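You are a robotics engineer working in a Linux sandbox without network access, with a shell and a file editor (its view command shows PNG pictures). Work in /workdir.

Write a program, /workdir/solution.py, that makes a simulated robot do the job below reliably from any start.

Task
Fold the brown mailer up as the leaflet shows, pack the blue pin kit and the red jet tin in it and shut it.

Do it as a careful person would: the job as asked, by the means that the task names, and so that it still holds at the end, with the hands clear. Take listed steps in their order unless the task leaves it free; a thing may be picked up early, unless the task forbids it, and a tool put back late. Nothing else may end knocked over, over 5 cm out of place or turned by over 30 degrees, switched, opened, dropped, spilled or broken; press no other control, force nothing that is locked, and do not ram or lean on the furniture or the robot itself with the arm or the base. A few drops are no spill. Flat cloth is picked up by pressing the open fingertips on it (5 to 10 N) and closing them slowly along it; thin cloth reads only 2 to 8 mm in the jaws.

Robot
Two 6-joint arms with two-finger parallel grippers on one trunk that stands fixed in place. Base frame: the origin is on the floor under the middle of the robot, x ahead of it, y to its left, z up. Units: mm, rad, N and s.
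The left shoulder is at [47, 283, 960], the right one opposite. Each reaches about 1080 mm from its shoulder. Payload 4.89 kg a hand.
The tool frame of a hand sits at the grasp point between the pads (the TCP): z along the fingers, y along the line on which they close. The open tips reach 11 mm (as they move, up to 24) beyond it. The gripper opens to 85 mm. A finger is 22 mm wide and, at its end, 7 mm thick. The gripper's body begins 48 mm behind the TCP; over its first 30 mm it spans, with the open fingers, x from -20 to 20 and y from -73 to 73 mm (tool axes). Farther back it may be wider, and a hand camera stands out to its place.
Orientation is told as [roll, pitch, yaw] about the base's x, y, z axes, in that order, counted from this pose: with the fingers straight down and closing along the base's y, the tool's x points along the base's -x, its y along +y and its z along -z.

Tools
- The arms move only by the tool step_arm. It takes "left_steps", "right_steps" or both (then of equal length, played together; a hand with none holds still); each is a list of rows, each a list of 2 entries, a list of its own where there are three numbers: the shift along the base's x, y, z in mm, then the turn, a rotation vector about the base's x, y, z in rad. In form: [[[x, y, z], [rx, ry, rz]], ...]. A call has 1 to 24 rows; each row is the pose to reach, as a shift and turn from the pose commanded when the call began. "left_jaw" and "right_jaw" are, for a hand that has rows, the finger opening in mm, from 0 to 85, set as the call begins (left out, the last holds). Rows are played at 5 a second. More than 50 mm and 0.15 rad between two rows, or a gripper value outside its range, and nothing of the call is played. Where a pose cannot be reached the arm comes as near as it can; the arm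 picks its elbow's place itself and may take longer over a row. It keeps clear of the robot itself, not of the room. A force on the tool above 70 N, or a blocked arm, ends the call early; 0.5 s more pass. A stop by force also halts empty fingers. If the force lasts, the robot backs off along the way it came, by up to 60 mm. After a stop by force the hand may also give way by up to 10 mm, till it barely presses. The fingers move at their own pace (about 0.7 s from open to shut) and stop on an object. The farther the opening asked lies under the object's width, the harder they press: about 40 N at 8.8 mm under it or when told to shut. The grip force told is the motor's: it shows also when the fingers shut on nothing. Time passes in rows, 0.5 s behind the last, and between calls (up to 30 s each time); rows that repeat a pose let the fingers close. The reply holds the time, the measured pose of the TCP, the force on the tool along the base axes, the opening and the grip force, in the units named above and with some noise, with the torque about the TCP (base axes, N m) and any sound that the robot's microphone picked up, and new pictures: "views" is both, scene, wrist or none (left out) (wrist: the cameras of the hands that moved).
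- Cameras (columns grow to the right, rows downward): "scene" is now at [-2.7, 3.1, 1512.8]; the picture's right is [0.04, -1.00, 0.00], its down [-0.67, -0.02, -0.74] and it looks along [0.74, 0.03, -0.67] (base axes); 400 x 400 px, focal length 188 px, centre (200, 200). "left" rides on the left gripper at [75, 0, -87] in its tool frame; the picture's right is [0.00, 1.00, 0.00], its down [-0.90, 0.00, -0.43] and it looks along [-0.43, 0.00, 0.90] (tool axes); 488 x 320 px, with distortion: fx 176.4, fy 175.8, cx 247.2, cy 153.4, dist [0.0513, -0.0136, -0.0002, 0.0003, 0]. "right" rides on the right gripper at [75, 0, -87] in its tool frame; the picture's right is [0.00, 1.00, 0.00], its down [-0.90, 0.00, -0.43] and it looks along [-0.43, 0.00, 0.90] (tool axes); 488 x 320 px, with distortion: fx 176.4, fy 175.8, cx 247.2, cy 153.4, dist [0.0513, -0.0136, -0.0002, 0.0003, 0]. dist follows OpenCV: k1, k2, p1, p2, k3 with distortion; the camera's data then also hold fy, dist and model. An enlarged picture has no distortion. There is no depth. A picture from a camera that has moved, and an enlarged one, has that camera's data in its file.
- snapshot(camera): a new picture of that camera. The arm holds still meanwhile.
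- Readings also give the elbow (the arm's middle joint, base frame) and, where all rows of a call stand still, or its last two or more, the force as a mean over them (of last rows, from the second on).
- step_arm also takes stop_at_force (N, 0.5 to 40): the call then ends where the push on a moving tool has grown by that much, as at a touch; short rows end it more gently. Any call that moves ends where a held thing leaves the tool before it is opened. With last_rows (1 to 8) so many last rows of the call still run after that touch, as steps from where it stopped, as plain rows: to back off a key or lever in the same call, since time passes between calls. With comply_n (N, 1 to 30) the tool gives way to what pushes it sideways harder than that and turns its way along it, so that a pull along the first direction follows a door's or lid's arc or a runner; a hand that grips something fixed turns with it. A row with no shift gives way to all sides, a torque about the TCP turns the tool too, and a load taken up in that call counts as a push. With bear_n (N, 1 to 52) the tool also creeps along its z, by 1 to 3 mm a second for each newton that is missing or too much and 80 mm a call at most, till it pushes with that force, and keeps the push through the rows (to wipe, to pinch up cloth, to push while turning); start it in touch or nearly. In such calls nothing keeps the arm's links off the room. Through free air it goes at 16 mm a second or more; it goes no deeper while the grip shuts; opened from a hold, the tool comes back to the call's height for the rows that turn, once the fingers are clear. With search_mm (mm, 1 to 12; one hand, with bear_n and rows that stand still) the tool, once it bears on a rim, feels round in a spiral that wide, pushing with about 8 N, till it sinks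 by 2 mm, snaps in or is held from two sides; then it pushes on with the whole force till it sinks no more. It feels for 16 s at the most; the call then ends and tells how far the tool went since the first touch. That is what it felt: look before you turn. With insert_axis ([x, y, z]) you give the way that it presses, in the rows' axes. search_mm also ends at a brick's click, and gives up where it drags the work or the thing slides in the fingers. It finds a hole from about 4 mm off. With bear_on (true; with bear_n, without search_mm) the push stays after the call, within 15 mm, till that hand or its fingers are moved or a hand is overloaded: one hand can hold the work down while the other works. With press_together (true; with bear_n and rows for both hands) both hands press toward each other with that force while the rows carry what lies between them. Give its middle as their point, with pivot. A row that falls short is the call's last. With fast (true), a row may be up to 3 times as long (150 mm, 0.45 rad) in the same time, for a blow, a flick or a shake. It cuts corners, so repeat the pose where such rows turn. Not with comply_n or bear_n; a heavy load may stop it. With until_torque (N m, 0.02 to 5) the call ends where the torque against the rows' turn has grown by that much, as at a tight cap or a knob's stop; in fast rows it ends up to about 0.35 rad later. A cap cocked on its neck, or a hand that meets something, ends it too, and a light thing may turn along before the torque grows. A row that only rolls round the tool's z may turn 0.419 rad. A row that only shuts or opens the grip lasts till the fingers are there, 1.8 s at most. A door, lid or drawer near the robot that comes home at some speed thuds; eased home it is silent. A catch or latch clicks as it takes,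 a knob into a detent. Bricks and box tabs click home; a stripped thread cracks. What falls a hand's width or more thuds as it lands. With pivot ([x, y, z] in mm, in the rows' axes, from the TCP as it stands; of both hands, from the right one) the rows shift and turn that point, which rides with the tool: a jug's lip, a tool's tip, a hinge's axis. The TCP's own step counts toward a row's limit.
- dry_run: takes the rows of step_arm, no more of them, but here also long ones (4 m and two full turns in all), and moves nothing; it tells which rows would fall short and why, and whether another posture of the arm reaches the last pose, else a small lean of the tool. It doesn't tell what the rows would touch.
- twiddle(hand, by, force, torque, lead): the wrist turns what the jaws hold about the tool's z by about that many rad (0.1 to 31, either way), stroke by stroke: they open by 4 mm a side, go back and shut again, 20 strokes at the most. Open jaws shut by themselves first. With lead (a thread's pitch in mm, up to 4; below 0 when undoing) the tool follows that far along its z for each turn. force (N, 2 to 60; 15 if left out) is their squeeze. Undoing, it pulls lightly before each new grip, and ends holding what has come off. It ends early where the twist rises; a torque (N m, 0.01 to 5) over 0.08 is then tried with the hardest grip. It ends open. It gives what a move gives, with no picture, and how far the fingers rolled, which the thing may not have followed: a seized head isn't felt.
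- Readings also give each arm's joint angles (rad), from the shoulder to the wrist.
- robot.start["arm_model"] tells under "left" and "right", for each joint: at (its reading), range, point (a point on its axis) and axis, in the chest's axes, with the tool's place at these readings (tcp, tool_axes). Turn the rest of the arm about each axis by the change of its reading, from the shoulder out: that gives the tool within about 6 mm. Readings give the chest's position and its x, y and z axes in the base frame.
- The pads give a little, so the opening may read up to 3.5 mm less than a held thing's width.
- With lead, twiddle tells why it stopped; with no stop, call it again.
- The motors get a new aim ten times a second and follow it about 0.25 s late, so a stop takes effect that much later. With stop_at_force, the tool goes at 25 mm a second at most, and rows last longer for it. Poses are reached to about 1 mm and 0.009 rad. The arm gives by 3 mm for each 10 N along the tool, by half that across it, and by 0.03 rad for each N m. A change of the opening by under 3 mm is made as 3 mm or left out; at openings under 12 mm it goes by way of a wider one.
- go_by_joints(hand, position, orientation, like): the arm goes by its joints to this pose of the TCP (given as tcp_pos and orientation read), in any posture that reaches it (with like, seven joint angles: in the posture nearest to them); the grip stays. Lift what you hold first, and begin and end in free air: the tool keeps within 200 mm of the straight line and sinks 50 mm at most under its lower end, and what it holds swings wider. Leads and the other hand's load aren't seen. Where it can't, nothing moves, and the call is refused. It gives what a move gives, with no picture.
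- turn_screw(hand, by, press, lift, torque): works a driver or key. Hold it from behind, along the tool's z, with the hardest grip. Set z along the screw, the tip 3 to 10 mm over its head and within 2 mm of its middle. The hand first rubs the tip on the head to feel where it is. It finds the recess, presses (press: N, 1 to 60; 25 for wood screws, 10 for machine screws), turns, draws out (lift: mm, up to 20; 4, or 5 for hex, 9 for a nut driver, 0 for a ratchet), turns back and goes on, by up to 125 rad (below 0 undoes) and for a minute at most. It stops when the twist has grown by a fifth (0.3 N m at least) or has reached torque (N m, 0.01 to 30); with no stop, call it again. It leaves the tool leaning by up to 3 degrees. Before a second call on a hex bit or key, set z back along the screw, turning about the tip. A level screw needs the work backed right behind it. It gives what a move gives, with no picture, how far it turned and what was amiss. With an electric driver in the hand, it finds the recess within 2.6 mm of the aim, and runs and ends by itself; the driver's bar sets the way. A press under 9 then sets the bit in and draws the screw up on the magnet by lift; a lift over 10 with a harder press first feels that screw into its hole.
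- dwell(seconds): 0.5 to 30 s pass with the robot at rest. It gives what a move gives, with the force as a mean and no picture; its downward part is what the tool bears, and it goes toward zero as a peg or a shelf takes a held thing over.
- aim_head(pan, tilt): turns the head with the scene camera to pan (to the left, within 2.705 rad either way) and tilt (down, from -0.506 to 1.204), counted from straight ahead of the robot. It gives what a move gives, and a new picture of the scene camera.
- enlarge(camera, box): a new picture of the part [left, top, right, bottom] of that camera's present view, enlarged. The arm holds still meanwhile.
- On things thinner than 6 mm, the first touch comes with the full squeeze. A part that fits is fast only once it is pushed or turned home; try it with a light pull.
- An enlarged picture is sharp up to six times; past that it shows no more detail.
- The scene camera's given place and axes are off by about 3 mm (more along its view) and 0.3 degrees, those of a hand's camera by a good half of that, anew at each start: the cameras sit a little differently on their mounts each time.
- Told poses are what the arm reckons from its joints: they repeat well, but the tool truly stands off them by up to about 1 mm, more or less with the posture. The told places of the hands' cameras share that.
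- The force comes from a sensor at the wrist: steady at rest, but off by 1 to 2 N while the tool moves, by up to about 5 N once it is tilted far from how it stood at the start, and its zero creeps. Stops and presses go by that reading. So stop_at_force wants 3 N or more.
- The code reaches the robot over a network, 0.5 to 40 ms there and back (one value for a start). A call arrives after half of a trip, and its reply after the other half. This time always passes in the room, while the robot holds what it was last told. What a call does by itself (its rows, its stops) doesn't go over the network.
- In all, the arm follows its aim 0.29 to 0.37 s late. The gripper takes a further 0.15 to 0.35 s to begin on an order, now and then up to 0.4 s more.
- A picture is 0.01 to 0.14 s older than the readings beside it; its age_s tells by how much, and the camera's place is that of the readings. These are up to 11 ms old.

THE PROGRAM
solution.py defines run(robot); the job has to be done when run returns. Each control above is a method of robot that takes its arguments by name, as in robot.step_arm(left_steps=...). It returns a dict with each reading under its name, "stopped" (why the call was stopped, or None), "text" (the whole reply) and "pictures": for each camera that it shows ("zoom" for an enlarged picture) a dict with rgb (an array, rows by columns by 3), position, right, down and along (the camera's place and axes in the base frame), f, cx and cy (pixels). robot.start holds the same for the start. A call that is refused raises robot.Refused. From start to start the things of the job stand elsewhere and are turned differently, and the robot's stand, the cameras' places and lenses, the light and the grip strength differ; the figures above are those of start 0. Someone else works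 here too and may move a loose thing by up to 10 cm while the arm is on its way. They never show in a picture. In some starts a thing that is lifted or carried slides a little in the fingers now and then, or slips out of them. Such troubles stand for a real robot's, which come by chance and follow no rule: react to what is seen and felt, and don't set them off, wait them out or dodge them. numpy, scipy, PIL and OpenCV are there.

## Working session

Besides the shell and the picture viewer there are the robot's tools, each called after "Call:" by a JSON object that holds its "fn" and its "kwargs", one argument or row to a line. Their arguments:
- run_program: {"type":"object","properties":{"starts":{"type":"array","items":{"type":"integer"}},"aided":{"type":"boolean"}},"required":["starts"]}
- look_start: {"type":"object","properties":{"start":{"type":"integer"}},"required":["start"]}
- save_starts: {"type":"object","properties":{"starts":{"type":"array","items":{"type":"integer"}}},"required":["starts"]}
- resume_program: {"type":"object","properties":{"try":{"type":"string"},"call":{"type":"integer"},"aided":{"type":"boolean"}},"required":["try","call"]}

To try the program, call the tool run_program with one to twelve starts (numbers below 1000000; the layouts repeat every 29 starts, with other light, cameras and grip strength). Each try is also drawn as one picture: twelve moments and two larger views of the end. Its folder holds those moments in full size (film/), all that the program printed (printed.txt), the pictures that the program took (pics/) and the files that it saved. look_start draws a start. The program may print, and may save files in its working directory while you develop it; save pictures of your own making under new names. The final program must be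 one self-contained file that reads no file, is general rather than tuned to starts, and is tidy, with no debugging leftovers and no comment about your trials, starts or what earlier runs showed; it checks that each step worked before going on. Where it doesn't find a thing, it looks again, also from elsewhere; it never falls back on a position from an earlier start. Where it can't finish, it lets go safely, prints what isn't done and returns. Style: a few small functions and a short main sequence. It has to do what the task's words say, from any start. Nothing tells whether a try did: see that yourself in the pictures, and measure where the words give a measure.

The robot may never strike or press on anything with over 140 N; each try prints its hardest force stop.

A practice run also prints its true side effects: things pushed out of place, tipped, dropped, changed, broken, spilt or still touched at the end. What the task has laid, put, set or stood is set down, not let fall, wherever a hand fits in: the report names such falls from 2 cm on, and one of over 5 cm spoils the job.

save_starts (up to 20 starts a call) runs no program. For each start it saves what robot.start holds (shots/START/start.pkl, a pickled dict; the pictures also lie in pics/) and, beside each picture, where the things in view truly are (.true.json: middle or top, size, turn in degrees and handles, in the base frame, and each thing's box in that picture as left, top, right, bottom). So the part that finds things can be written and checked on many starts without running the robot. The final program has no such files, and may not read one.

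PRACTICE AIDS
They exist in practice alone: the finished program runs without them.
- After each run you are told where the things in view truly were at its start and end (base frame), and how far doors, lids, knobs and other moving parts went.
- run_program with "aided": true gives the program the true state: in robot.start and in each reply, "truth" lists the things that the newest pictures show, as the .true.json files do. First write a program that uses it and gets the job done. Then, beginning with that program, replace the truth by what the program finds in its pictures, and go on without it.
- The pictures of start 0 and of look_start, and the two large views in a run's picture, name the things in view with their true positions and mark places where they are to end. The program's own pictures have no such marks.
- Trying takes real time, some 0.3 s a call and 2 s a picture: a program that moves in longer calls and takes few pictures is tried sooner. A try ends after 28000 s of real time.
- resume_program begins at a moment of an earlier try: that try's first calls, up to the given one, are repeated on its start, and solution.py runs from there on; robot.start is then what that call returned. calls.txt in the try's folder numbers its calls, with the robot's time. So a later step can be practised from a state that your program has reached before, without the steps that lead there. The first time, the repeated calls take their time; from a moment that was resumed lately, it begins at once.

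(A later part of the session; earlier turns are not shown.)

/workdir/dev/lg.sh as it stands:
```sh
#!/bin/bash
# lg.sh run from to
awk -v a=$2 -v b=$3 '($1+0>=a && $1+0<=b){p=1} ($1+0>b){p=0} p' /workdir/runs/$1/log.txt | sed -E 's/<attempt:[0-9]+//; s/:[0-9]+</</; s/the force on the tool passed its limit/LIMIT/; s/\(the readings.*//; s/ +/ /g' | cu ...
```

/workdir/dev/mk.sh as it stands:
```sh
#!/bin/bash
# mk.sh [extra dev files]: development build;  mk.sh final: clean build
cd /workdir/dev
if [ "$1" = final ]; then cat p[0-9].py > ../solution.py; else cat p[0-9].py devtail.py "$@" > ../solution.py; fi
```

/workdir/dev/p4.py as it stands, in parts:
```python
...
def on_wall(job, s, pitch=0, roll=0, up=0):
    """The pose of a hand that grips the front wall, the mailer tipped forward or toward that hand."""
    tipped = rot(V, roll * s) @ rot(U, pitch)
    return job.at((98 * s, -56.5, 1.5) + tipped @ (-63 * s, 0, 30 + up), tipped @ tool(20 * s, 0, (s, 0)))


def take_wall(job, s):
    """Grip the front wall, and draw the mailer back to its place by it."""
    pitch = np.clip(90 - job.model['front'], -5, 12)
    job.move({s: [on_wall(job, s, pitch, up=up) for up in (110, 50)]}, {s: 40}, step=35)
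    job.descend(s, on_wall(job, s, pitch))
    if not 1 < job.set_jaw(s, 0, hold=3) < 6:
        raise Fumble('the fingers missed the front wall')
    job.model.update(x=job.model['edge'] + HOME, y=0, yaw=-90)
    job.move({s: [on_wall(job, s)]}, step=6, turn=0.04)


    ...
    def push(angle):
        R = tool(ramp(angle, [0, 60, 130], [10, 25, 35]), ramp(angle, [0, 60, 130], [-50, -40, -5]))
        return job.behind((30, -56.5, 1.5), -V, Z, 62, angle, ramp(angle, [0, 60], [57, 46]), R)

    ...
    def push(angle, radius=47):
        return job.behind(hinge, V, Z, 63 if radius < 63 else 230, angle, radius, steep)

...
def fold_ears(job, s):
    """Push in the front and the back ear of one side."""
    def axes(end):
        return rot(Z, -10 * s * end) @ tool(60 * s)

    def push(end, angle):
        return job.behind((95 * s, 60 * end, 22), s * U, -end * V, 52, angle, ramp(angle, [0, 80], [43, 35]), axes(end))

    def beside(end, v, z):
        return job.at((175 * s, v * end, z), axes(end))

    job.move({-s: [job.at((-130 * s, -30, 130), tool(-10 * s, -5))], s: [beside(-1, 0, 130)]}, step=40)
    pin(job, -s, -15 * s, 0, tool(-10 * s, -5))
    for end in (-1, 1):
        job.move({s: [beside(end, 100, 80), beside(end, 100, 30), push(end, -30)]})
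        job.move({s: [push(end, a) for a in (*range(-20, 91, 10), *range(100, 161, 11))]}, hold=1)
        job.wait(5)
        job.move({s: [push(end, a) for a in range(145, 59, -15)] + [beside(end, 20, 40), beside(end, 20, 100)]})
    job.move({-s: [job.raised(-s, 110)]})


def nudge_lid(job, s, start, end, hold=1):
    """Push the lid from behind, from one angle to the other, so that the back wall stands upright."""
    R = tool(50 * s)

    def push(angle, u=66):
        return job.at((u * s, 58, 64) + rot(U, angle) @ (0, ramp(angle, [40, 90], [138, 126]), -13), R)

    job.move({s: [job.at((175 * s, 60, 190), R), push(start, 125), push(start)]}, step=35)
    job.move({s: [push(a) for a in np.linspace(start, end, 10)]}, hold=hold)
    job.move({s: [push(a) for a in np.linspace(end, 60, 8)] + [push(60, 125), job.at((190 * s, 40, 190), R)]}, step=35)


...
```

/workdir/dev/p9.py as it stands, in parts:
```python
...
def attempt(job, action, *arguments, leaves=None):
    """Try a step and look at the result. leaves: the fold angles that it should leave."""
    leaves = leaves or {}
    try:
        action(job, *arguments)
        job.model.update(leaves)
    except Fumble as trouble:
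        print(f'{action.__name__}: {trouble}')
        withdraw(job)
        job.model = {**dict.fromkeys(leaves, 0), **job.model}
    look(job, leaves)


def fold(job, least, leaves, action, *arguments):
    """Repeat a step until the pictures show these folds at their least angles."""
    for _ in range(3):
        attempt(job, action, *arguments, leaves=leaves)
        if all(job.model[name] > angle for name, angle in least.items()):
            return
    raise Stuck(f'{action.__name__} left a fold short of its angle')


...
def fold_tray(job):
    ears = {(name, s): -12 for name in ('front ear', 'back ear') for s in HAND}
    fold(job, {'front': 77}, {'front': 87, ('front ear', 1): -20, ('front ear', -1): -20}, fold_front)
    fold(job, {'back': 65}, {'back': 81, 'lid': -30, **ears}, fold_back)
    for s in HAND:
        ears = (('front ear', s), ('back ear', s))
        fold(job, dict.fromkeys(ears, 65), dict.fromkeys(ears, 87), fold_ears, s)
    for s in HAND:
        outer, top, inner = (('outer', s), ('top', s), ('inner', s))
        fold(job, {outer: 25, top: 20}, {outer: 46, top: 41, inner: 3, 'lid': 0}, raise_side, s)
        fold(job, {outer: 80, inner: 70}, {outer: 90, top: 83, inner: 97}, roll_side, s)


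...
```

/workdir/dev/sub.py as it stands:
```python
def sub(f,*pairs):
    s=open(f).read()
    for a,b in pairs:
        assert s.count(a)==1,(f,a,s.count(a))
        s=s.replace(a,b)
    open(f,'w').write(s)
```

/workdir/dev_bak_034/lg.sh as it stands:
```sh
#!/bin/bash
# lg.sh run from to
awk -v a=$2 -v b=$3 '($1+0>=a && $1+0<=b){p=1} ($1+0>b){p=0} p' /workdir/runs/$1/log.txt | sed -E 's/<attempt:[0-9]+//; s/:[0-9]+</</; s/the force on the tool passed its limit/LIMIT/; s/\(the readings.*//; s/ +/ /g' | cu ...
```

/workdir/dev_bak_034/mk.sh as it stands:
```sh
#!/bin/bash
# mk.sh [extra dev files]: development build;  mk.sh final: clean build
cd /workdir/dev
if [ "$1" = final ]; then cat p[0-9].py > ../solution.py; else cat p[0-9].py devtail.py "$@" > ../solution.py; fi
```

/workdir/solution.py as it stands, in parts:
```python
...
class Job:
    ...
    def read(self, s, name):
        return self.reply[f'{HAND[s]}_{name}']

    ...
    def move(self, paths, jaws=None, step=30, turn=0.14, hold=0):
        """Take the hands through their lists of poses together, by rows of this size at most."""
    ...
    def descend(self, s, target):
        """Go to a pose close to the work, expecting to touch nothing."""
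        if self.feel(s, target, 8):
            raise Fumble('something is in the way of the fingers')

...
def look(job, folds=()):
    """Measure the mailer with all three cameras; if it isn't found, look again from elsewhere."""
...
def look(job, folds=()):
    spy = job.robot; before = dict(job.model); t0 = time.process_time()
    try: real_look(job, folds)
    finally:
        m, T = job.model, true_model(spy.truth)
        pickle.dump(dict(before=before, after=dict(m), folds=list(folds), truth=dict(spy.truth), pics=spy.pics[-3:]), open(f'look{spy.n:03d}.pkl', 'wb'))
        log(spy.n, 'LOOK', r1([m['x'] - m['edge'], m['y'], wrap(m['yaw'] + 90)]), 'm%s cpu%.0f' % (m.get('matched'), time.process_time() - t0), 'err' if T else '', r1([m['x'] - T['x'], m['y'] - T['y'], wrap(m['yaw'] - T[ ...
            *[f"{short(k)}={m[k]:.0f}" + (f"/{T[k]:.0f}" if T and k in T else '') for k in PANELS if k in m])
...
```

```bash
cd /workdir/dev && ./lg.sh 037_start45 14 125 170 | grep -vE "take_wall|stand_back|MOVED|descend" | sed -E 's/^([0-9]+) [0-9]+ /\1 /'
```

```text
14 set_jaw<let_go l[-34.7,-54.2,31.7]w24 FR=93 
15 let_go<fold_back l[-34.6,-49.2,101.6]w24 FR=84 
16 pin<fold_back l[45.4,-18.3,48.3]w0 
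18 pin<fold_back l[45.5,-17.1,4.9]w0L[-2,-1,19] BA=13 LI=9 
19 fold_back:641 L[-2,0,19] r[62.0,50.2,186.6]w0 BA=92 FL=2 
20 fold_back:642 L[-2,0,19] r[75.4,63.8,53.7]w0R[0,3,4] BA=100 LI=1 
21 fold_back:643 L[-2,-6,20] r[76.1,38.2,46.5]w0R[1,14,3] BA=124 LI=-21 
22 bend_over<fold_back L[-2,-7,21] r[76.0,31.3,42.9]w0R[2,13,5] BA=131 LI=-34 
23 bend_over<fold_back L[-2,-7,20] r[76.1,26.6,39.0]w0R[0,14,8] rbe=-4 BA=137 LI=-44 
24 bend_over<fold_back L[-2,-7,20] r[76.2,22.4,34.4]w0R[-1,17,12] rbe=-17 BA=143 LI=-54 
25 bend_over<fold_back L[-2,-7,20] r[76.2,20.5,32.1]w0R[-1,16,20] rbe=-23 BA=146 LI=-58 
26 wait<bend_over L[-2,-8,20] R[-1,14,20]
27 fold_back:645 L[-1,-7,20] r[189.6,99.3,90.4]w0 rbe=-10 lbe=-13 BA=82 LI=-31 
28 fold_back:646 l[44.8,-18.7,80.0]w0 
32 LOOK [76.0,1.1,-0.3] m381 cpu1 err [-1.5,0.1,-0.3] FR=92/84 BA=81/82 LI=-30/-31 rfe=-11/-10 rbe=-11/-10 lfe=-11/-10 lbe=-13/-13
33 fold_ears:660 l[-129.9,-29.5,129.7]w0 r[174.8,-0.1,130.1]w0 
34 pin<fold_ears l[-14.4,-0.0,48.1]w0 
36 pin<fold_ears l[-14.2,0.5,3.2]w0L[-2,-5,21] 
37 fold_ears:663 L[-2,-4,22] r[121.0,-101.9,22.3]w0 
38 fold_ears:664 L[-2,-4,21] r[68.9,-33.6,22.4]w0 rfe=151 FR=76 
39 wait<fold_ears L[-2,-4,21] 
40 fold_ears:666 L[1,-2,21] r[175.7,-20.0,100.1]w0 rfe=88 
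41 fold_ears:663 L[-1,-3,21] r[120.6,101.7,22.5]w0 
42 fold_ears:664 L[1,-2,21] r[69.0,33.8,22.4]w0 rbe=146 BA=77 
43 wait<fold_ears L[1,-2,21] 
44 fold_ears:666 L[1,-2,20] r[175.6,19.4,99.6]w0 rbe=85 
45 fold_ears:667 l[-14.6,-0.3,103.4]w0 
49 LOOK [76.4,0.8,-0.3] m401 cpu1 err [-2.1,-0.2,0.7] FR=89/76 BA=76/76 LI=-30/-31 rfe=87/88 rbe=86/85 lfe=-11/-10 lbe=-13/-13
50 fold_ears:660 l[-175.1,0.1,129.9]w0 r[130.1,-30.0,130.3]w0 
51 pin<fold_ears r[14.5,-0.5,49.1]w0 
53 pin<fold_ears r[14.9,0.3,3.2]w0R[2,-5,21] 
54 fold_ears:663 l[-120.2,-102.2,22.3]w0 R[2,-4,21] 
55 fold_ears:664 l[-68.6,-33.9,22.4]w0 R[2,-4,21] lfe=153 
56 wait<fold_ears R[2,-4,21]
57 fold_ears:666 l[-175.0,-20.1,99.5]w0 R[2,-4,21] lfe=90 
58 fold_ears:663 l[-120.5,101.6,21.9]w0 R[2,-4,20] 
59 fold_ears:664 l[-69.0,33.2,22.0]w0 R[2,-4,20] lbe=146 
60 wait<fold_ears R[2,-3,21]
61 fold_ears:666 l[-174.8,19.0,99.5]w0 R[2,-2,20] lbe=85 
62 fold_ears:667 r[14.7,-0.7,103.6]w0 
66 LOOK [77.2,1.2,-0.3] m424 cpu1 err [-1.3,0.2,-0.3] FR=83/76 BA=77/77 LI=-31/-31 rfe=87/88 rbe=86/85 lfe=87/90 lbe=86/85
71 nudge_lid<raise_side r[67.9,172.4,143.5]w0R[4,3,3] BA=81 LI=-37 
72 nudge_lid<raise_side L[-8,-4,7] r[68.2,27.6,187.6]w0R[6,2,2] lo=3 FR=92 BA=92 FL=-0 LI=16 
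73 nudge_lid<raise_side r[189.4,39.5,190.1]w0 FR=90 BA=70 LI=0 
74 raise_side:697 r[254.8,0.1,29.6]w0 
75 raise_side:698 l[-41.4,-55.8,43.3]w3 lo=12 
76 raise_side:699 L[0,0,5] r[210.0,-0.5,8.2]w0 
77 raise_side:700 l[-35.2,-55.8,33.3]w3L[0,0,6] r[209.2,-0.3,19.4]w0 ri=5 rt=6 ro=10 lo=2 
78 raise_side:701 L[1,0,6] r[114.6,-0.6,112.8]w0 ro=76 
79 raise_side:702 r[50.4,0.1,65.9]w0R[1,0,5] ri=40 rt=59 rfe=90 ro=90 rbe=99 
80 raise_side:703 r[189.2,-0.5,140.2]w0 ri=17 rt=30 rfe=88 ro=47 rbe=85 
81 set_jaw<let_go l[-34.6,-56.0,31.2]w20 lo=1 FR=85 
82 let_go<raise_side l[-34.8,-56.0,111.6]w20 
86 LOOK [74.2,0.5,0.4] m389 cpu1 err [-2.3,-0.5,0.4] FR=87/85 BA=71/71 LI=-0/0 rfe=87/88 rbe=86/85 ro=46/46 rt=40/30 ri=7/17 lfe=87/89 lbe=86/85
91 nudge_lid<roll_side r[65.7,151.1,162.7]w0 BA=72 FL=1 
92 nudge_lid<roll_side r[66.0,62.1,190.6]w0 BA=90 LI=3 
93 nudge_lid<roll_side r[189.6,39.4,189.8]w0 BA=85 
94 roll_side:716 r[174.1,-0.3,49.9]w0 
95 roll_side:717 r[153.0,-0.0,56.4]w62 ro=53 
96 roll_side:718 r[85.1,-0.1,65.7]w62 rt=35 ro=88 rbe=89 
97 roll_side:719 r[80.8,0.0,45.2]w62 ri=32 rt=60 ro=86 
98 roll_side:721 r[81.2,-0.1,40.8]w55 ri=36 rt=70 
99 roll_side:721 r[81.5,0.2,35.4]w48 rt=84 ro=88 
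100 roll_side:721 r[83.0,-0.3,29.3]w40 ri=43 rt=92 
101 roll_side:721 r[84.1,-0.6,19.6]w34 ri=56 
102 roll_side:721 r[86.3,-0.2,11.9]w30 ri=64 rt=94 
103 roll_side:724 r[88.3,0.1,12.8]w22 ri=81 rt=85 
104 roll_side:724 r[91.4,0.3,13.8]w18R[-2,0,4] ri=95 rt=76 
105 roll_side:724 r[94.7,0.2,13.4]w9R[1,0,6] ri=108 rt=72 
106 roll_side:724 r[94.6,0.6,12.8]w10R[4,0,6] ri=104 rt=76 rfe=90 ro=90 
107 roll_side:724 r[94.5,0.2,13.2]w9R[1,0,6] ri=107 rt=73 
108 set_jaw<let_go r[94.5,0.2,13.4]w20 ri=104 rt=75 
109 let_go<roll_side r[94.3,-0.1,90.4]w20 
110 roll_side:726 r[89.7,-0.1,89.5]w0 
111 roll_side:727 r[89.5,-0.2,73.4]w0 
112 roll_side:728 r[89.3,-0.2,65.0]w0R[0,-3,14] ri=96 rt=84 BA=88 heard: click,click
113 roll_side:729 r[89.4,-0.4,99.5]w0 
114 set_jaw<let_go l[-34.6,-56.2,31.4]w24 
115 let_go<roll_side l[-34.7,-56.8,111.0]w24 
119 LOOK [73.3,0.1,-0.1] m375 cpu1 err [-2.2,0.1,-0.1] FR=93/90 BA=88/88 LI=3/3 rfe=87/90 rbe=86/90 ro=89/90 rt=81/84 ri=97/96 lfe=87/89 lbe=86/85
END real 483 s 550.5
```

```bash
cd /workdir/dev && python3 - <<'E'
from sub import sub
sub('p4.py',
("    pitch = np.clip(90 - job.model['front'], -5, 12)\n    job.move({s: [on_wall(job, s, pitch, up=up) for up in (110, 50)]}, {s: 40}, step=35)\n    job.descend(s, on_wall(job, s, pitch))\n",
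 "    job.move({s: [on_wall(job, s, 8, up=up) for up in (110, 50)]}, {s: 40}, step=35)\n    job.descend(s, on_wall(job, s, 8))\n"),
("> 22:", "> 30:"),
("*range(100, 161, 11))", "*range(100, 161, 10))"),
("[push(a) for a in np.linspace(end, 60, 8)] + [push(60, 125),", "[push(a) for a in (*range(end, 75, -2), 68, 60)] + [push(60, 125),"))
sub('p9.py',
('''    """Try a step and look at the result. leaves: the fold angles that it should leave."""
    leaves = leaves or {}
''','''    """Try a step, look at the result, and tell whether it ran through. leaves: the angles it should leave."""
    leaves, through = leaves or {}, True
'''),
("        job.model = {**dict.fromkeys(leaves, 0), **job.model}\n    look(job, leaves)\n", "        job.model, through = {**dict.fromkeys(leaves, 0), **job.model}, False\n    look(job, leaves)\n    return through\n"),
('''    for _ in range(3):
        attempt(job, action, *arguments, leaves=leaves)
        if all(job.model[name] > angle for name, angle in least.items()):
''','''    for repeated in range(4):
        through = attempt(job, action, *arguments, leaves=leaves)
        if (through or repeated) and all(job.model[name] > angle for name, angle in least.items()):
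'''),
("{'front': 77}", "{'front': 74}"))
E
./mk.sh && python3 -c "import ast;ast.parse(open('../solution.py').read())"
```

```text
(no output)
```

Call:
{"fn": "run_program", "kwargs": {
  "starts": [42,58,56,47,67,72,74,80],
  "aided": true
}}

```text
start 42: the program ran to its end; ended at 727 s after 340 calls; force stops 0; side effects: none; picture: runs/038_start42/film.png
truly, at the start (base frame, mm): brown mailer middle [774.0, -65.0, 741.0], turned -33.0 degrees; blue pin kit middle [731.0, 213.0, 749.0], turned 99.0 degrees; brown mailer inside top [776.0, -62.0, 743.0], turned -33.0 degrees; red jet tin middle [807.0, -281.0, 749.0], turned -38.0 degrees; brown mailer front wall middle [726.0, -138.0, 741.0], turned to 0.0 degrees (shut 90.0, open 0.0); brown mailer right front ear middle [826.0, -203.0, 741.0], turned to -0.0 degrees (shut 90.0, open 0.0); brown mailer left front ear middle [626.0, -72.0, 741.0], turned to -0.0 degrees (shut 90.0, open 0.0); brown mailer left inner wall middle [608.0, 44.0, 741.0], turned to 0.0 degrees (shut 90.0, open 0.0); brown mailer right outer wall middle [882.0, -137.0, 741.0], turned to -0.0 degrees (shut 90.0, open 0.0); brown mailer left back ear middle [721.0, 73.0, 741.0], turned to 0.0 degrees (shut 90.0, open 0.0); brown mailer left lid wing middle [778.0, 142.0, 741.0], turned to 0.0 degrees (shut 90.0, open 0.0); brown mailer left wall top middle [636.0, 26.0, 741.0], turned to -0.0 degrees (shut 90.0, open 0.0); brown mailer right wall top middle [912.0, -156.0, 741.0], turned to 0.0 degrees (shut 90.0, open 0.0); brown mailer right inner wall middle [940.0, -175.0, 741.0], turned to 0.0 degrees (shut 90.0, open 0.0); brown mailer left outer wall middle [665.0, 6.0, 741.0], turned to -0.0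 degrees (shut 90.0, open 0.0); brown mailer right back ear middle [922.0, -59.0, 741.0], turned to 0.0 degrees (shut 90.0, open 0.0)
truly, at the end (base frame, mm): brown mailer left wall top middle [670.0, 94.0, 805.0], turned to 88.0 degrees (shut 90.0, open 0.0); brown mailer right wall top middle [669.0, -96.0, 805.0], turned to 81.9 degrees (shut 90.0, open 0.0); brown mailer left outer wall middle [670.0, 97.0, 773.0], turned to 89.6 degrees (shut 90.0, open 0.0); brown mailer right outer wall middle [669.0, -100.0, 773.0], turned to 89.6 degrees (shut 90.0, open 0.0); brown mailer left lid wing middle [670.0, 85.0, 779.0], turned to 92.4 degrees (shut 90.0, open 0.0); brown mailer right inner wall middle [669.0, -93.0, 774.0], turned to 97.4 degrees (shut 90.0, open 0.0); brown mailer left inner wall middle [670.0, 90.0, 774.0], turned to 91.3 degrees (shut 90.0, open 0.0); brown mailer lid middle [670.0, -1.0, 803.0], turned to 90.8 degrees (shut 90.0, open 0.0); brown mailer tuck flap middle [615.0, -1.0, 773.0], turned to 88.8 degrees (shut 90.0, open 0.0); brown mailer front wall middle [612.0, -1.0, 773.0], turned to 89.2 degrees (shut 90.0, open 0.0)
truly, parts that move: brown mailer front wall turns from 90 (shut) to 0 (open) degrees: 0 at the start, 0 to 151.7 on the way, 89.2 at the end; brown mailer right front ear turns from 90 (shut) to 0 (open) degrees: -0 at the start, -47.4 to 154.8 on the way, 89.5 at the end; brown mailer left front ear turns from 90 (shut) to 0 (open) degrees: -0 at the start, -47.4 to 155.9 on the way, 89.5 at the end; brown mailer left inner wall turns from 90 (shut) to 0 (open) degrees: 0 at the start, 0 to 105.6 on the way, 91.3 at the end; brown mailer right outer wall turns from 90 (shut) to 0 (open) degrees: -0 at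 the start, -0 to 90.5 on the way, 89.6 at the end; brown mailer left back ear turns from 90 (shut) to 0 (open) degrees: 0 at the start, -13 to 153.7 on the way, 89.5 at the end; brown mailer left lid wing turns from 90 (shut) to 0 (open) degrees: 0 at the start, -1.1 to 159.4 on the way, 92.4 at the end; brown mailer left wall top turns from 90 (shut) to 0 (open) degrees: -0 at the start, -0 to 98.2 on the way, 88 at the end
The mailer is folded, packed and shut.

start 58: the program ran to its end; ended at 693 s after 323 calls; force stops 0; side effects: none; picture: runs/038_start58/film.png
truly, at the start (base frame, mm): brown mailer middle [769.0, 41.0, 741.0], turned -103.0 degrees; blue pin kit middle [820.0, 391.0, 749.0], turned 141.0 degrees; brown mailer inside top [773.0, 40.0, 743.0], turned -103.0 degrees; red jet tin middle [825.0, -355.0, 749.0], turned -41.0 degrees; brown mailer right inner wall middle [723.0, -153.0, 741.0], turned to 0.0 degrees (shut 90.0, open 0.0); brown mailer right wall top middle [731.0, -119.0, 741.0], turned to 0.0 degrees (shut 90.0, open 0.0); brown mailer right front ear middle [657.0, -56.0, 741.0], turned to -0.0 degrees (shut 90.0, open 0.0); brown mailer right outer wall middle [739.0, -86.0, 741.0], turned to -0.0 degrees (shut 90.0, open 0.0); brown mailer left front ear middle [712.0, 178.0, 741.0], turned to -0.0 degrees (shut 90.0, open 0.0); brown mailer right back ear middle [826.0, -96.0, 741.0], turned to 0.0 degrees (shut 90.0, open 0.0); brown mailer front wall middle [684.0, 61.0, 741.0], turned to 0.0 degrees (shut 90.0, open 0.0); brown mailer left inner wall middle [815.0, 235.0, 741.0], turned to 0.0 degrees (shut 90.0, open 0.0); brown mailer left wall top middle [807.0, 201.0, 741.0], turned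 to 0.0 degrees (shut 90.0, open 0.0); brown mailer left outer wall middle [799.0, 168.0, 741.0], turned to -0.0 degrees (shut 90.0, open 0.0)
truly, at the end (base frame, mm): brown mailer right wall top middle [720.0, -99.0, 805.0], turned to 85.5 degrees (shut 90.0, open 0.0); brown mailer left wall top middle [722.0, 92.0, 805.0], turned to 84.9 degrees (shut 90.0, open 0.0); brown mailer right outer wall middle [720.0, -102.0, 773.0], turned to 89.6 degrees (shut 90.0, open 0.0); brown mailer left outer wall middle [722.0, 95.0, 773.0], turned to 89.6 degrees (shut 90.0, open 0.0); brown mailer right inner wall middle [720.0, -95.0, 774.0], turned to 93.8 degrees (shut 90.0, open 0.0); brown mailer left inner wall middle [722.0, 88.0, 774.0], turned to 94.4 degrees (shut 90.0, open 0.0); brown mailer lid middle [721.0, -3.0, 802.0], turned to 91.3 degrees (shut 90.0, open 0.0); brown mailer back wall middle [777.0, -4.0, 773.0], turned to 91.1 degrees (shut 90.0, open 0.0); brown mailer front wall middle [664.0, -3.0, 773.0], turned to 89.2 degrees (shut 90.0, open 0.0)
truly, parts that move: brown mailer right inner wall turns from 90 (shut) to 0 (open) degrees: 0 at the start, 0 to 104 on the way, 93.8 at the end; brown mailer right wall top turns from 90 (shut) to 0 (open) degrees: 0 at the start, 0 to 95.2 on the way, 85.5 at the end; brown mailer right front ear turns from 90 (shut) to 0 (open) degrees: -0 at the start, -43.3 to 156.2 on the way, 89.5 at the end; brown mailer right outer wall turns from 90 (shut) to 0 (open) degrees: -0 at the start, -0 to 90.5 on the way, 89.6 at the end; brown mailer left front ear turns from 90 (shut) to 0 (open) degrees: -0 at the start, -43.3 to 154 on the way, 89.5 at the end; brown mailer right back ear turns from 90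 (shut) to 0 (open) degrees: 0 at the start, -21.7 to 153.1 on the way, 89.5 at the end; brown mailer front wall turns from 90 (shut) to 0 (open) degrees: 0 at the start, 0 to 150.6 on the way, 89.2 at the end; brown mailer left inner wall turns from 90 (shut) to 0 (open) degrees: 0 at the start, 0 to 99.2 on the way, 94.4 at the end
The mailer is folded, packed and shut.

start 56: the program ran to its end; ended at 798 s after 441 calls; force stops 1, the hardest at 70 N; side effects: none; picture: runs/038_start56/film.png
truly, at the start (base frame, mm): brown mailer middle [768.0, 122.0, 741.0], turned 34.0 degrees; blue pin kit middle [908.0, 498.0, 749.0], turned 80.0 degrees; brown mailer inside top [766.0, 126.0, 743.0], turned 34.0 degrees; red jet tin middle [835.0, -149.0, 749.0], turned 106.0 degrees; brown mailer left inner wall middle [604.0, 11.0, 741.0], turned to -0.0 degrees (shut 90.0, open 0.0); brown mailer left front ear middle [718.0, -17.0, 741.0], turned to -0.0 degrees (shut 90.0, open 0.0); brown mailer left wall top middle [632.0, 30.0, 741.0], turned to -0.0 degrees (shut 90.0, open 0.0); brown mailer left outer wall middle [661.0, 50.0, 741.0], turned to -0.0 degrees (shut 90.0, open 0.0); brown mailer left back ear middle [621.0, 127.0, 741.0], turned to 0.0 degrees (shut 90.0, open 0.0); brown mailer front wall middle [818.0, 50.0, 741.0], turned to 0.0 degrees (shut 90.0, open 0.0)
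truly, at the end (base frame, mm): brown mailer middle [725.0, -159.0, 741.0], turned -74.0 degrees; blue pin kit middle [988.0, 502.0, 749.0], turned 92.0 degrees; brown mailer inside top [729.0, -157.0, 743.0], turned -74.0 degrees; red jet tin middle [824.0, -300.0, 749.0], turned 96.0 degrees; brown mailer left lid wing middle [751.0, -36.0, 860.0], turned to 0.0 degrees (shut 90.0, open 0.0); brown mailer right lid wing middle [812.0, -248.0, 860.0], turned to 0.1 degrees (shut 90.0, open 0.0); brown mailer right wall top middle [752.0, -250.0, 805.0], turned to 81.5 degrees (shut 90.0, open 0.0); brown mailer left wall top middle [699.0, -67.0, 805.0], turned to 85.2 degrees (shut 90.0, open 0.0); brown mailer tuck flap middle [784.0, -141.0, 942.0], turned to 1.1 degrees (shut 90.0, open 0.0); brown mailer right outer wall middle [753.0, -253.0, 773.0], turned to 89.6 degrees (shut 90.0, open 0.0); brown mailer right inner wall middle [751.0, -246.0, 775.0], turned to 97.7 degrees (shut 90.0, open 0.0); brown mailer left outer wall middle [698.0, -64.0, 773.0], turned to 89.6 degrees (shut 90.0, open 0.0); brown mailer lid middle [782.0, -142.0, 859.0], turned to -1.9 degrees (shut 90.0, open 0.0); brown mailer left inner wall middle [700.0, -71.0, 774.0], turned to 94.2 degrees (shut 90.0, open 0.0); brown mailer back wall middle [780.0, -143.0, 773.0], turned to 89.7 degrees (shut 90.0, open 0.0); brown mailer front wall middle [671.0, -174.0, 773.0], turned to 89.9 degrees (shut 90.0, open 0.0)
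truly, parts that move: brown mailer left inner wall turns from 90 (shut) to 0 (open) degrees: -0 at the start, -0 to 107 on the way, 94.2 at the end; brown mailer left front ear turns from 90 (shut) to 0 (open) degrees: -0 at the start, -49.6 to 156.9 on the way, 89.5 at the end; brown mailer left wall top turns from 90 (shut) to 0 (open) degrees: -0 at the start, -0 to 98.2 on the way, 85.2 at the end; brown mailer left outer wall turns from 90 (shut) to 0 (open) degrees: -0 at the start, -0 to 90.4 on the way, 89.6 at the end; brown mailer left back ear turns from 90 (shut) to 0 (open) degrees: 0 at the start, -12.9 to 155.3 on the way, 89.5 at the end; brown mailer front wall turns from 90 (shut) to 0 (open) degrees: 0 at the start, 0 to 152.3 on the way, 89.9 at the end; brown mailer back wall turns from 90 (shut) to 0 (open) degrees: -0 at the start, -0.2 to 146.5 on the way, 89.7 at the end; brown mailer right back ear turns from 90 (shut) to 0 (open) degrees: 0 at the start, -20.8 to 150.3 on the way, 89.5 at the end
fold_front: stopped in row 4 (left hand): the force on the tool passed its limit at 70 N (the readings are from after the stop); the commanded pose is now the measured one
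pack: the pin kit didn't go into the tray
pack: the pin kit didn't go into the tray
pack: the fingers missed the pin kit
pack: the fingers missed the pin kit
pack: the fingers missed the pin kit
pack: the fingers missed the pin kit
pack: the fingers missed the pin kit
pack: the fingers missed the pin kit
pack: the fingers missed the pin kit
pack: the fingers missed the pin kit
Stopped: the items aren't both in the tray. Not done: pack the items, shut the mailer

start 47: the program ran to its end; ended at 808 s after 369 calls; force stops 0; side effects: none; picture: runs/038_start47/film.png
truly, at the start (base frame, mm): brown mailer middle [752.0, 29.0, 741.0], turned -43.0 degrees; blue pin kit middle [721.0, 276.0, 749.0], turned 67.0 degrees; brown mailer inside top [755.0, 32.0, 743.0], turned -43.0 degrees; red jet tin middle [843.0, -453.0, 749.0], turned 73.0 degrees; brown mailer left lid wing middle [791.0, 232.0, 741.0], turned to 0.0 degrees (shut 90.0, open 0.0); brown mailer left back ear middle [724.0, 174.0, 741.0], turned to 0.0 degrees (shut 90.0, open 0.0); brown mailer left inner wall middle [607.0, 165.0, 741.0], turned to 0.0 degrees (shut 90.0, open 0.0); brown mailer left wall top middle [632.0, 142.0, 741.0], turned to 0.0 degrees (shut 90.0, open 0.0); brown mailer left outer wall middle [657.0, 118.0, 741.0], turned to -0.0 degrees (shut 90.0, open 0.0); brown mailer lid middle [871.0, 156.0, 741.0], turned to -0.0 degrees (shut 90.0, open 0.0); brown mailer tuck flap middle [928.0, 216.0, 741.0], turned to -0.0 degrees (shut 90.0, open 0.0); brown mailer back wall middle [812.0, 93.0, 741.0], turned to -0.0 degrees (shut 90.0, open 0.0); brown mailer left front ear middle [605.0, 48.0, 741.0], turned to -0.0 degrees (shut 90.0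, open 0.0)
truly, at the end (base frame, mm): brown mailer left wall top middle [671.0, 95.0, 805.0], turned to 83.0 degrees (shut 90.0, open 0.0); brown mailer right wall top middle [670.0, -95.0, 805.0], turned to 82.6 degrees (shut 90.0, open 0.0); brown mailer right outer wall middle [670.0, -99.0, 773.0], turned to 89.6 degrees (shut 90.0, open 0.0); brown mailer left outer wall middle [671.0, 98.0, 773.0], turned to 89.6 degrees (shut 90.0, open 0.0); brown mailer right inner wall middle [670.0, -92.0, 774.0], turned to 96.7 degrees (shut 90.0, open 0.0); brown mailer left inner wall middle [671.0, 91.0, 774.0], turned to 96.3 degrees (shut 90.0, open 0.0); brown mailer lid middle [671.0, 0.0, 802.0], turned to 91.1 degrees (shut 90.0, open 0.0); brown mailer back wall middle [726.0, -1.0, 773.0], turned to 91.2 degrees (shut 90.0, open 0.0); brown mailer tuck flap middle [617.0, 0.0, 772.0], turned to 88.5 degrees (shut 90.0, open 0.0); brown mailer front wall middle [614.0, 0.0, 773.0], turned to 89.2 degrees (shut 90.0, open 0.0)
truly, parts that move: brown mailer left lid wing turns from 90 (shut) to 0 (open) degrees: 0 at the start, -1.3 to 158.1 on the way, 91.8 at the end; brown mailer left back ear turns from 90 (shut) to 0 (open) degrees: 0 at the start, -13 to 154.1 on the way, 89.5 at the end; brown mailer left inner wall turns from 90 (shut) to 0 (open) degrees: 0 at the start, 0 to 108.5 on the way, 96.3 at the end; brown mailer left wall top turns from 90 (shut) to 0 (open) degrees: 0 at the start, 0 to 98.4 on the way, 83 at the end; brown mailer left outer wall turns from 90 (shut) to 0 (open) degrees: -0 at the start, -0 to 90.4 on the way, 89.6 at the end; brown mailer lid turns from 90 (shut) to 0 (open) degrees: -0 at the start, -58.4 to 91.1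 on the way, 91.1 at the end; brown mailer tuck flap turns from 90 (shut) to 0 (open) degrees: -0 at the start, -0 to 110.5 on the way, 88.5 at the end; brown mailer back wall turns from 90 (shut) to 0 (open) degrees: -0 at the start, -0.2 to 147.1 on the way, 91.2 at the end
The mailer is folded, packed and shut.

start 67: the program ran to its end; ended at 745 s after 354 calls; force stops 0; side effects: none; picture: runs/038_start67/film.png
truly, at the start (base frame, mm): brown mailer middle [786.0, -105.0, 741.0], turned 35.0 degrees; blue pin kit middle [706.0, 372.0, 749.0], turned -109.0 degrees; brown mailer inside top [784.0, -102.0, 743.0], turned 35.0 degrees; red jet tin middle [807.0, -410.0, 749.0], turned -154.0 degrees; brown mailer tuck flap middle [638.0, 105.0, 741.0], turned to -0.0 degrees (shut 90.0, open 0.0); brown mailer lid middle [685.0, 37.0, 741.0], turned to -0.0 degrees (shut 90.0, open 0.0); brown mailer left lid wing middle [595.0, -26.0, 741.0], turned to 0.0 degrees (shut 90.0, open 0.0); brown mailer left front ear middle [738.0, -245.0, 741.0], turned to -0.0 degrees (shut 90.0, open 0.0); brown mailer left inner wall middle [623.0, -220.0, 741.0], turned to 0.0 degrees (shut 90.0, open 0.0); brown mailer left wall top middle [651.0, -200.0, 741.0], turned to 0.0 degrees (shut 90.0, open 0.0); brown mailer right lid wing middle [775.0, 101.0, 741.0], turned to 0.0 degrees (shut 90.0, open 0.0); brown mailer left outer wall middle [680.0, -180.0, 741.0], turned to -0.0 degrees (shut 90.0, open 0.0); brown mailer back wall middle [735.0, -33.0, 741.0], turned to -0.0 degrees (shut 90.0, open 0.0); brown mailer left back ear middle [638.0, -104.0, 741.0], turned to 0.0 degrees (shut 90.0, open 0.0); brown mailer front wall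 middle [837.0, -177.0, 741.0], turned to 0.0 degrees (shut 90.0, open 0.0); brown mailer right back ear middle [834.0, 35.0, 741.0], turned to 0.0 degrees (shut 90.0, open 0.0)
truly, at the end (base frame, mm): brown mailer right wall top middle [619.0, -98.0, 805.0], turned to 83.5 degrees (shut 90.0, open 0.0); brown mailer left wall top middle [619.0, 92.0, 805.0], turned to 83.7 degrees (shut 90.0, open 0.0); brown mailer right outer wall middle [619.0, -101.0, 773.0], turned to 89.6 degrees (shut 90.0, open 0.0); brown mailer left outer wall middle [619.0, 96.0, 773.0], turned to 89.6 degrees (shut 90.0, open 0.0); brown mailer right lid wing middle [620.0, -89.0, 779.0], turned to 91.5 degrees (shut 90.0, open 0.0); brown mailer right inner wall middle [619.0, -94.0, 774.0], turned to 95.8 degrees (shut 90.0, open 0.0); brown mailer left inner wall middle [619.0, 89.0, 774.0], turned to 95.6 degrees (shut 90.0, open 0.0); brown mailer lid middle [620.0, -3.0, 802.0], turned to 91.3 degrees (shut 90.0, open 0.0); brown mailer back wall middle [675.0, -3.0, 773.0], turned to 91.1 degrees (shut 90.0, open 0.0); brown mailer tuck flap middle [565.0, -3.0, 772.0], turned to 88.3 degrees (shut 90.0, open 0.0); brown mailer front wall middle [562.0, -3.0, 773.0], turned to 89.3 degrees (shut 90.0, open 0.0)
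truly, parts that move: brown mailer tuck flap turns from 90 (shut) to 0 (open) degrees: -0 at the start, -0.8 to 107.7 on the way, 88.3 at the end; brown mailer lid turns from 90 (shut) to 0 (open) degrees: -0 at the start, -60.3 to 91.3 on the way, 91.3 at the end; brown mailer left lid wing turns from 90 (shut) to 0 (open) degrees: 0 at the start, -1.3 to 158.3 on the way, 91.8 at the end; brown mailer left front ear turns from 90 (shut) to 0 (open) degrees: -0 at the start, -46.7 to 157.3 on the way, 89.5 at the end; brown mailer left inner wall turns from 90 (shut) to 0 (open) degrees: 0 at the start, 0 to 107.7 on the way, 95.6 at the end; brown mailer left wall top turns from 90 (shut) to 0 (open) degrees: 0 at the start, 0 to 98.2 on the way, 83.7 at the end; brown mailer right lid wing turns from 90 (shut) to 0 (open) degrees: 0 at the start, 0 to 157.9 on the way, 91.5 at the end; brown mailer left outer wall turns from 90 (shut) to 0 (open) degrees: -0 at the start, -0 to 90.4 on the way, 89.6 at the end
The mailer is folded, packed and shut.

start 72: the program ran to its end; ended at 750 s after 370 calls; force stops 0; side effects: none; picture: runs/038_start72/film.png
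truly, at the start (base frame, mm): brown mailer middle [758.0, -50.0, 741.0], turned 19.0 degrees; blue pin kit middle [865.0, 236.0, 749.0], turned 177.0 degrees; brown mailer inside top [756.0, -46.0, 743.0], turned 19.0 degrees; red jet tin middle [662.0, -319.0, 749.0], turned 126.0 degrees; brown mailer tuck flap middle [675.0, 194.0, 741.0], turned to -0.0 degrees (shut 90.0, open 0.0); brown mailer lid middle [701.0, 115.0, 741.0], turned to -0.0 degrees (shut 90.0, open 0.0); brown mailer right lid wing middle [806.0, 151.0, 741.0], turned to 0.0 degrees (shut 90.0, open 0.0); brown mailer left lid wing middle [597.0, 80.0, 741.0], turned to 0.0 degrees (shut 90.0, open 0.0); brown mailer left inner wall middle [569.0, -114.0, 741.0], turned to -0.0 degrees (shut 90.0, open 0.0); brown mailer left front ear middle [672.0, -170.0, 741.0], turned to -0.0 degrees (shut 90.0, open 0.0); brown mailer left wall top middle [602.0, -103.0, 741.0], turned to -0.0 degrees (shut 90.0, open 0.0); brown mailer back wall middle [729.0, 34.0, 741.0], turned to -0.0 degrees (shut 90.0, open 0.0); brown mailer left outer wall middle [635.0, -92.0, 741.0], turned to -0.0 degrees (shut 90.0, open 0.0); brown mailer right back ear middle [843.0, 71.0, 741.0], turned to 0.0 degrees (shut 90.0, open 0.0); brown mailer left back ear middle [616.0, -6.0, 741.0], turned to 0.0 degrees (shut 90.0, open 0.0); brown mailer front wall middle [786.0, -133.0, 741.0], turned to 0.0 degrees (shut 90.0, open 0.0)
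truly, at the end (base frame, mm): brown mailer right wall top middle [621.0, -96.0, 805.0], turned to 80.4 degrees (shut 90.0, open 0.0); brown mailer left wall top middle [625.0, 94.0, 805.0], turned to 88.4 degrees (shut 90.0, open 0.0); brown mailer right outer wall middle [621.0, -99.0, 773.0], turned to 89.6 degrees (shut 90.0, open 0.0); brown mailer left outer wall middle [625.0, 98.0, 773.0], turned to 89.6 degrees (shut 90.0, open 0.0); brown mailer right inner wall middle [621.0, -92.0, 775.0], turned to 98.8 degrees (shut 90.0, open 0.0); brown mailer left lid wing middle [625.0, 85.0, 779.0], turned to 91.5 degrees (shut 90.0, open 0.0); brown mailer left inner wall middle [624.0, 90.0, 774.0], turned to 90.9 degrees (shut 90.0, open 0.0); brown mailer lid middle [623.0, -1.0, 802.0], turned to 91.4 degrees (shut 90.0, open 0.0); brown mailer back wall middle [679.0, -2.0, 773.0], turned to 91.0 degrees (shut 90.0, open 0.0); brown mailer tuck flap middle [569.0, 0.0, 772.0], turned to 88.2 degrees (shut 90.0, open 0.0); brown mailer front wall middle [566.0, 0.0, 773.0], turned to 89.4 degrees (shut 90.0, open 0.0)
truly, parts that move: brown mailer tuck flap turns from 90 (shut) to 0 (open) degrees: -0 at the start, -0.1 to 110.4 on the way, 88.2 at the end; brown mailer lid turns from 90 (shut) to 0 (open) degrees: -0 at the start, -59.7 to 91.4 on the way, 91.4 at the end; brown mailer right lid wing turns from 90 (shut) to 0 (open) degrees: 0 at the start, 0 to 159.3 on the way, 92.4 at the end; brown mailer left lid wing turns from 90 (shut) to 0 (open) degrees: 0 at the start, -1.5 to 157.8 on the way, 91.5 at the end; brown mailer left inner wall turns from 90 (shut) to 0 (open) degrees: -0 at the start, -0 to 104 on the way, 90.9 at the end; brown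 mailer left front ear turns from 90 (shut) to 0 (open) degrees: -0 at the start, -47.6 to 155.9 on the way, 89.5 at the end; brown mailer left wall top turns from 90 (shut) to 0 (open) degrees: -0 at the start, -0 to 98.1 on the way, 88.4 at the end; brown mailer back wall turns from 90 (shut) to 0 (open) degrees: -0 at the start, -0.2 to 146.2 on the way, 91 at the end
The mailer is folded, packed and shut.

start 74: the program ran to its end; ended at 759 s after 379 calls; force stops 0; side effects: none; picture: runs/038_start74/film.png
truly, at the start (base frame, mm): brown mailer middle [732.0, 45.0, 741.0], turned -103.0 degrees; blue pin kit middle [656.0, 288.0, 749.0], turned 138.0 degrees; brown mailer inside top [735.0, 45.0, 743.0], turned -103.0 degrees; red jet tin middle [848.0, -227.0, 749.0], turned 153.0 degrees; brown mailer left front ear middle [673.0, 181.0, 741.0], turned to -0.0 degrees (shut 90.0, open 0.0); brown mailer left inner wall middle [775.0, 240.0, 741.0], turned to 0.0 degrees (shut 90.0, open 0.0); brown mailer left wall top middle [768.0, 206.0, 741.0], turned to 0.0 degrees (shut 90.0, open 0.0); brown mailer left outer wall middle [760.0, 172.0, 741.0], turned to -0.0 degrees (shut 90.0, open 0.0); brown mailer front wall middle [646.0, 65.0, 741.0], turned to 0.0 degrees (shut 90.0, open 0.0); brown mailer left back ear middle [842.0, 144.0, 741.0], turned to 0.0 degrees (shut 90.0, open 0.0)
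truly, at the end (base frame, mm): brown mailer left wall top middle [627.0, 94.0, 805.0], turned to 86.2 degrees (shut 90.0, open 0.0); brown mailer right wall top middle [624.0, -97.0, 805.0], turned to 81.7 degrees (shut 90.0, open 0.0); brown mailer left outer wall middle [627.0, 97.0, 773.0], turned to 89.6 degrees (shut 90.0, open 0.0); brown mailer right outer wall middle [624.0, -100.0, 773.0], turned to 89.6 degrees (shut 90.0, open 0.0); brown mailer left lid wing middle [628.0, 85.0, 779.0], turned to 91.6 degrees (shut 90.0, open 0.0); brown mailer right inner wall middle [624.0, -93.0, 774.0], turned to 97.6 degrees (shut 90.0, open 0.0); brown mailer left inner wall middle [627.0, 90.0, 774.0], turned to 93.1 degrees (shut 90.0, open 0.0); brown mailer lid middle [626.0, -2.0, 802.0], turned to 91.3 degrees (shut 90.0, open 0.0); brown mailer tuck flap middle [572.0, -1.0, 772.0], turned to 88.3 degrees (shut 90.0, open 0.0); brown mailer front wall middle [569.0, -1.0, 773.0], turned to 89.2 degrees (shut 90.0, open 0.0)
truly, parts that move: brown mailer left front ear turns from 90 (shut) to 0 (open) degrees: -0 at the start, -50.4 to 154.9 on the way, 89.5 at the end; brown mailer left inner wall turns from 90 (shut) to 0 (open) degrees: 0 at the start, -0.1 to 107.4 on the way, 93.1 at the end; brown mailer left wall top turns from 90 (shut) to 0 (open) degrees: 0 at the start, -0.1 to 98.2 on the way, 86.2 at the end; brown mailer left outer wall turns from 90 (shut) to 0 (open) degrees: -0 at the start, -0 to 90.4 on the way, 89.6 at the end; brown mailer front wall turns from 90 (shut) to 0 (open) degrees: 0 at the start, 0 to 152.5 on the way, 89.2 at the end; brown mailer left back ear turns from 90 (shut) to 0 (open) degrees: 0 at the start, -13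 to 155.6 on the way, 89.5 at the end; brown mailer right inner wall turns from 90 (shut) to 0 (open) degrees: 0 at the start, 0 to 109.1 on the way, 97.6 at the end; brown mailer right wall top turns from 90 (shut) to 0 (open) degrees: 0 at the start, 0 to 94.9 on the way, 81.7 at the end
pack: the fingers missed the jet tin
The mailer is folded, packed and shut.

start 80: the program ran to its end; ended at 743 s after 353 calls; force stops 0; side effects: none; picture: runs/038_start80/film.png
truly, at the start (base frame, mm): brown mailer middle [772.0, 120.0, 741.0], turned -30.0 degrees; blue pin kit middle [702.0, 357.0, 749.0], turned -86.0 degrees; brown mailer inside top [774.0, 124.0, 743.0], turned -30.0 degrees; red jet tin middle [720.0, -286.0, 749.0], turned 17.0 degrees; brown mailer left back ear middle [711.0, 255.0, 741.0], turned to 0.0 degrees (shut 90.0, open 0.0); brown mailer left lid wing middle [763.0, 327.0, 741.0], turned to 0.0 degrees (shut 90.0, open 0.0); brown mailer left inner wall middle [599.0, 219.0, 741.0], turned to 0.0 degrees (shut 90.0, open 0.0); brown mailer left wall top middle [629.0, 202.0, 741.0], turned to 0.0 degrees (shut 90.0, open 0.0); brown mailer left outer wall middle [659.0, 185.0, 741.0], turned to -0.0 degrees (shut 90.0, open 0.0); brown mailer back wall middle [816.0, 197.0, 741.0], turned to -0.0 degrees (shut 90.0, open 0.0); brown mailer lid middle [859.0, 272.0, 741.0], turned to -0.0 degrees (shut 90.0, open 0.0); brown mailer left front ear middle [625.0, 104.0, 741.0], turned to -0.0 degrees (shut 90.0, open 0.0); brown mailer tuck flap middle [900.0, 344.0, 741.0], turned to -0.0 degrees (shut 90.0, open 0.0); brown mailer front wall middle [729.0, 44.0, 741.0], turned to 0.0 degrees (shut 90.0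, open 0.0); brown mailer right lid wing middle [955.0, 218.0, 741.0], turned to 0.0 degrees (shut 90.0, open 0.0); brown mailer right back ear middle [920.0, 136.0, 741.0], turned to 0.0 degrees (shut 90.0, open 0.0)
truly, at the end (base frame, mm): brown mailer right wall top middle [621.0, -96.0, 805.0], turned to 83.7 degrees (shut 90.0, open 0.0); brown mailer left wall top middle [622.0, 94.0, 805.0], turned to 86.0 degrees (shut 90.0, open 0.0); brown mailer right outer wall middle [620.0, -100.0, 773.0], turned to 89.6 degrees (shut 90.0, open 0.0); brown mailer left outer wall middle [622.0, 97.0, 773.0], turned to 89.6 degrees (shut 90.0, open 0.0); brown mailer left lid wing middle [623.0, 85.0, 779.0], turned to 93.0 degrees (shut 90.0, open 0.0); brown mailer right inner wall middle [621.0, -93.0, 774.0], turned to 95.6 degrees (shut 90.0, open 0.0); brown mailer left inner wall middle [622.0, 90.0, 774.0], turned to 93.3 degrees (shut 90.0, open 0.0); brown mailer lid middle [621.0, -1.0, 802.0], turned to 91.2 degrees (shut 90.0, open 0.0); brown mailer back wall middle [677.0, -2.0, 773.0], turned to 91.2 degrees (shut 90.0, open 0.0); brown mailer tuck flap middle [567.0, -1.0, 772.0], turned to 88.4 degrees (shut 90.0, open 0.0); brown mailer front wall middle [564.0, -1.0, 773.0], turned to 89.2 degrees (shut 90.0, open 0.0)
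truly, parts that move: brown mailer left back ear turns from 90 (shut) to 0 (open) degrees: 0 at the start, -13.4 to 153.9 on the way, 89.5 at the end; brown mailer left lid wing turns from 90 (shut) to 0 (open) degrees: 0 at the start, -1.5 to 160.3 on the way, 93 at the end; brown mailer left inner wall turns from 90 (shut) to 0 (open) degrees: 0 at the start, 0 to 106.5 on the way, 93.3 at the end; brown mailer left wall top turns from 90 (shut) to 0 (open) degrees: 0 at the start, 0 to 98.2 on the way, 86 at the end; brown mailer left outer wall turns from 90 (shut) to 0 (open) degrees: -0 at the start, -0 to 90.4 on the way, 89.6 at the end; brown mailer back wall turns from 90 (shut) to 0 (open) degrees: -0 at the start, -0.2 to 147.2 on the way, 91.2 at the end; brown mailer lid turns from 90 (shut) to 0 (open) degrees: -0 at the start, -59.3 to 91.2 on the way, 91.2 at the end; brown mailer left front ear turns from 90 (shut) to 0 (open) degrees: -0 at the start, -42.1 to 154.7 on the way, 89.5 at the end
The mailer is folded, packed and shut.
```

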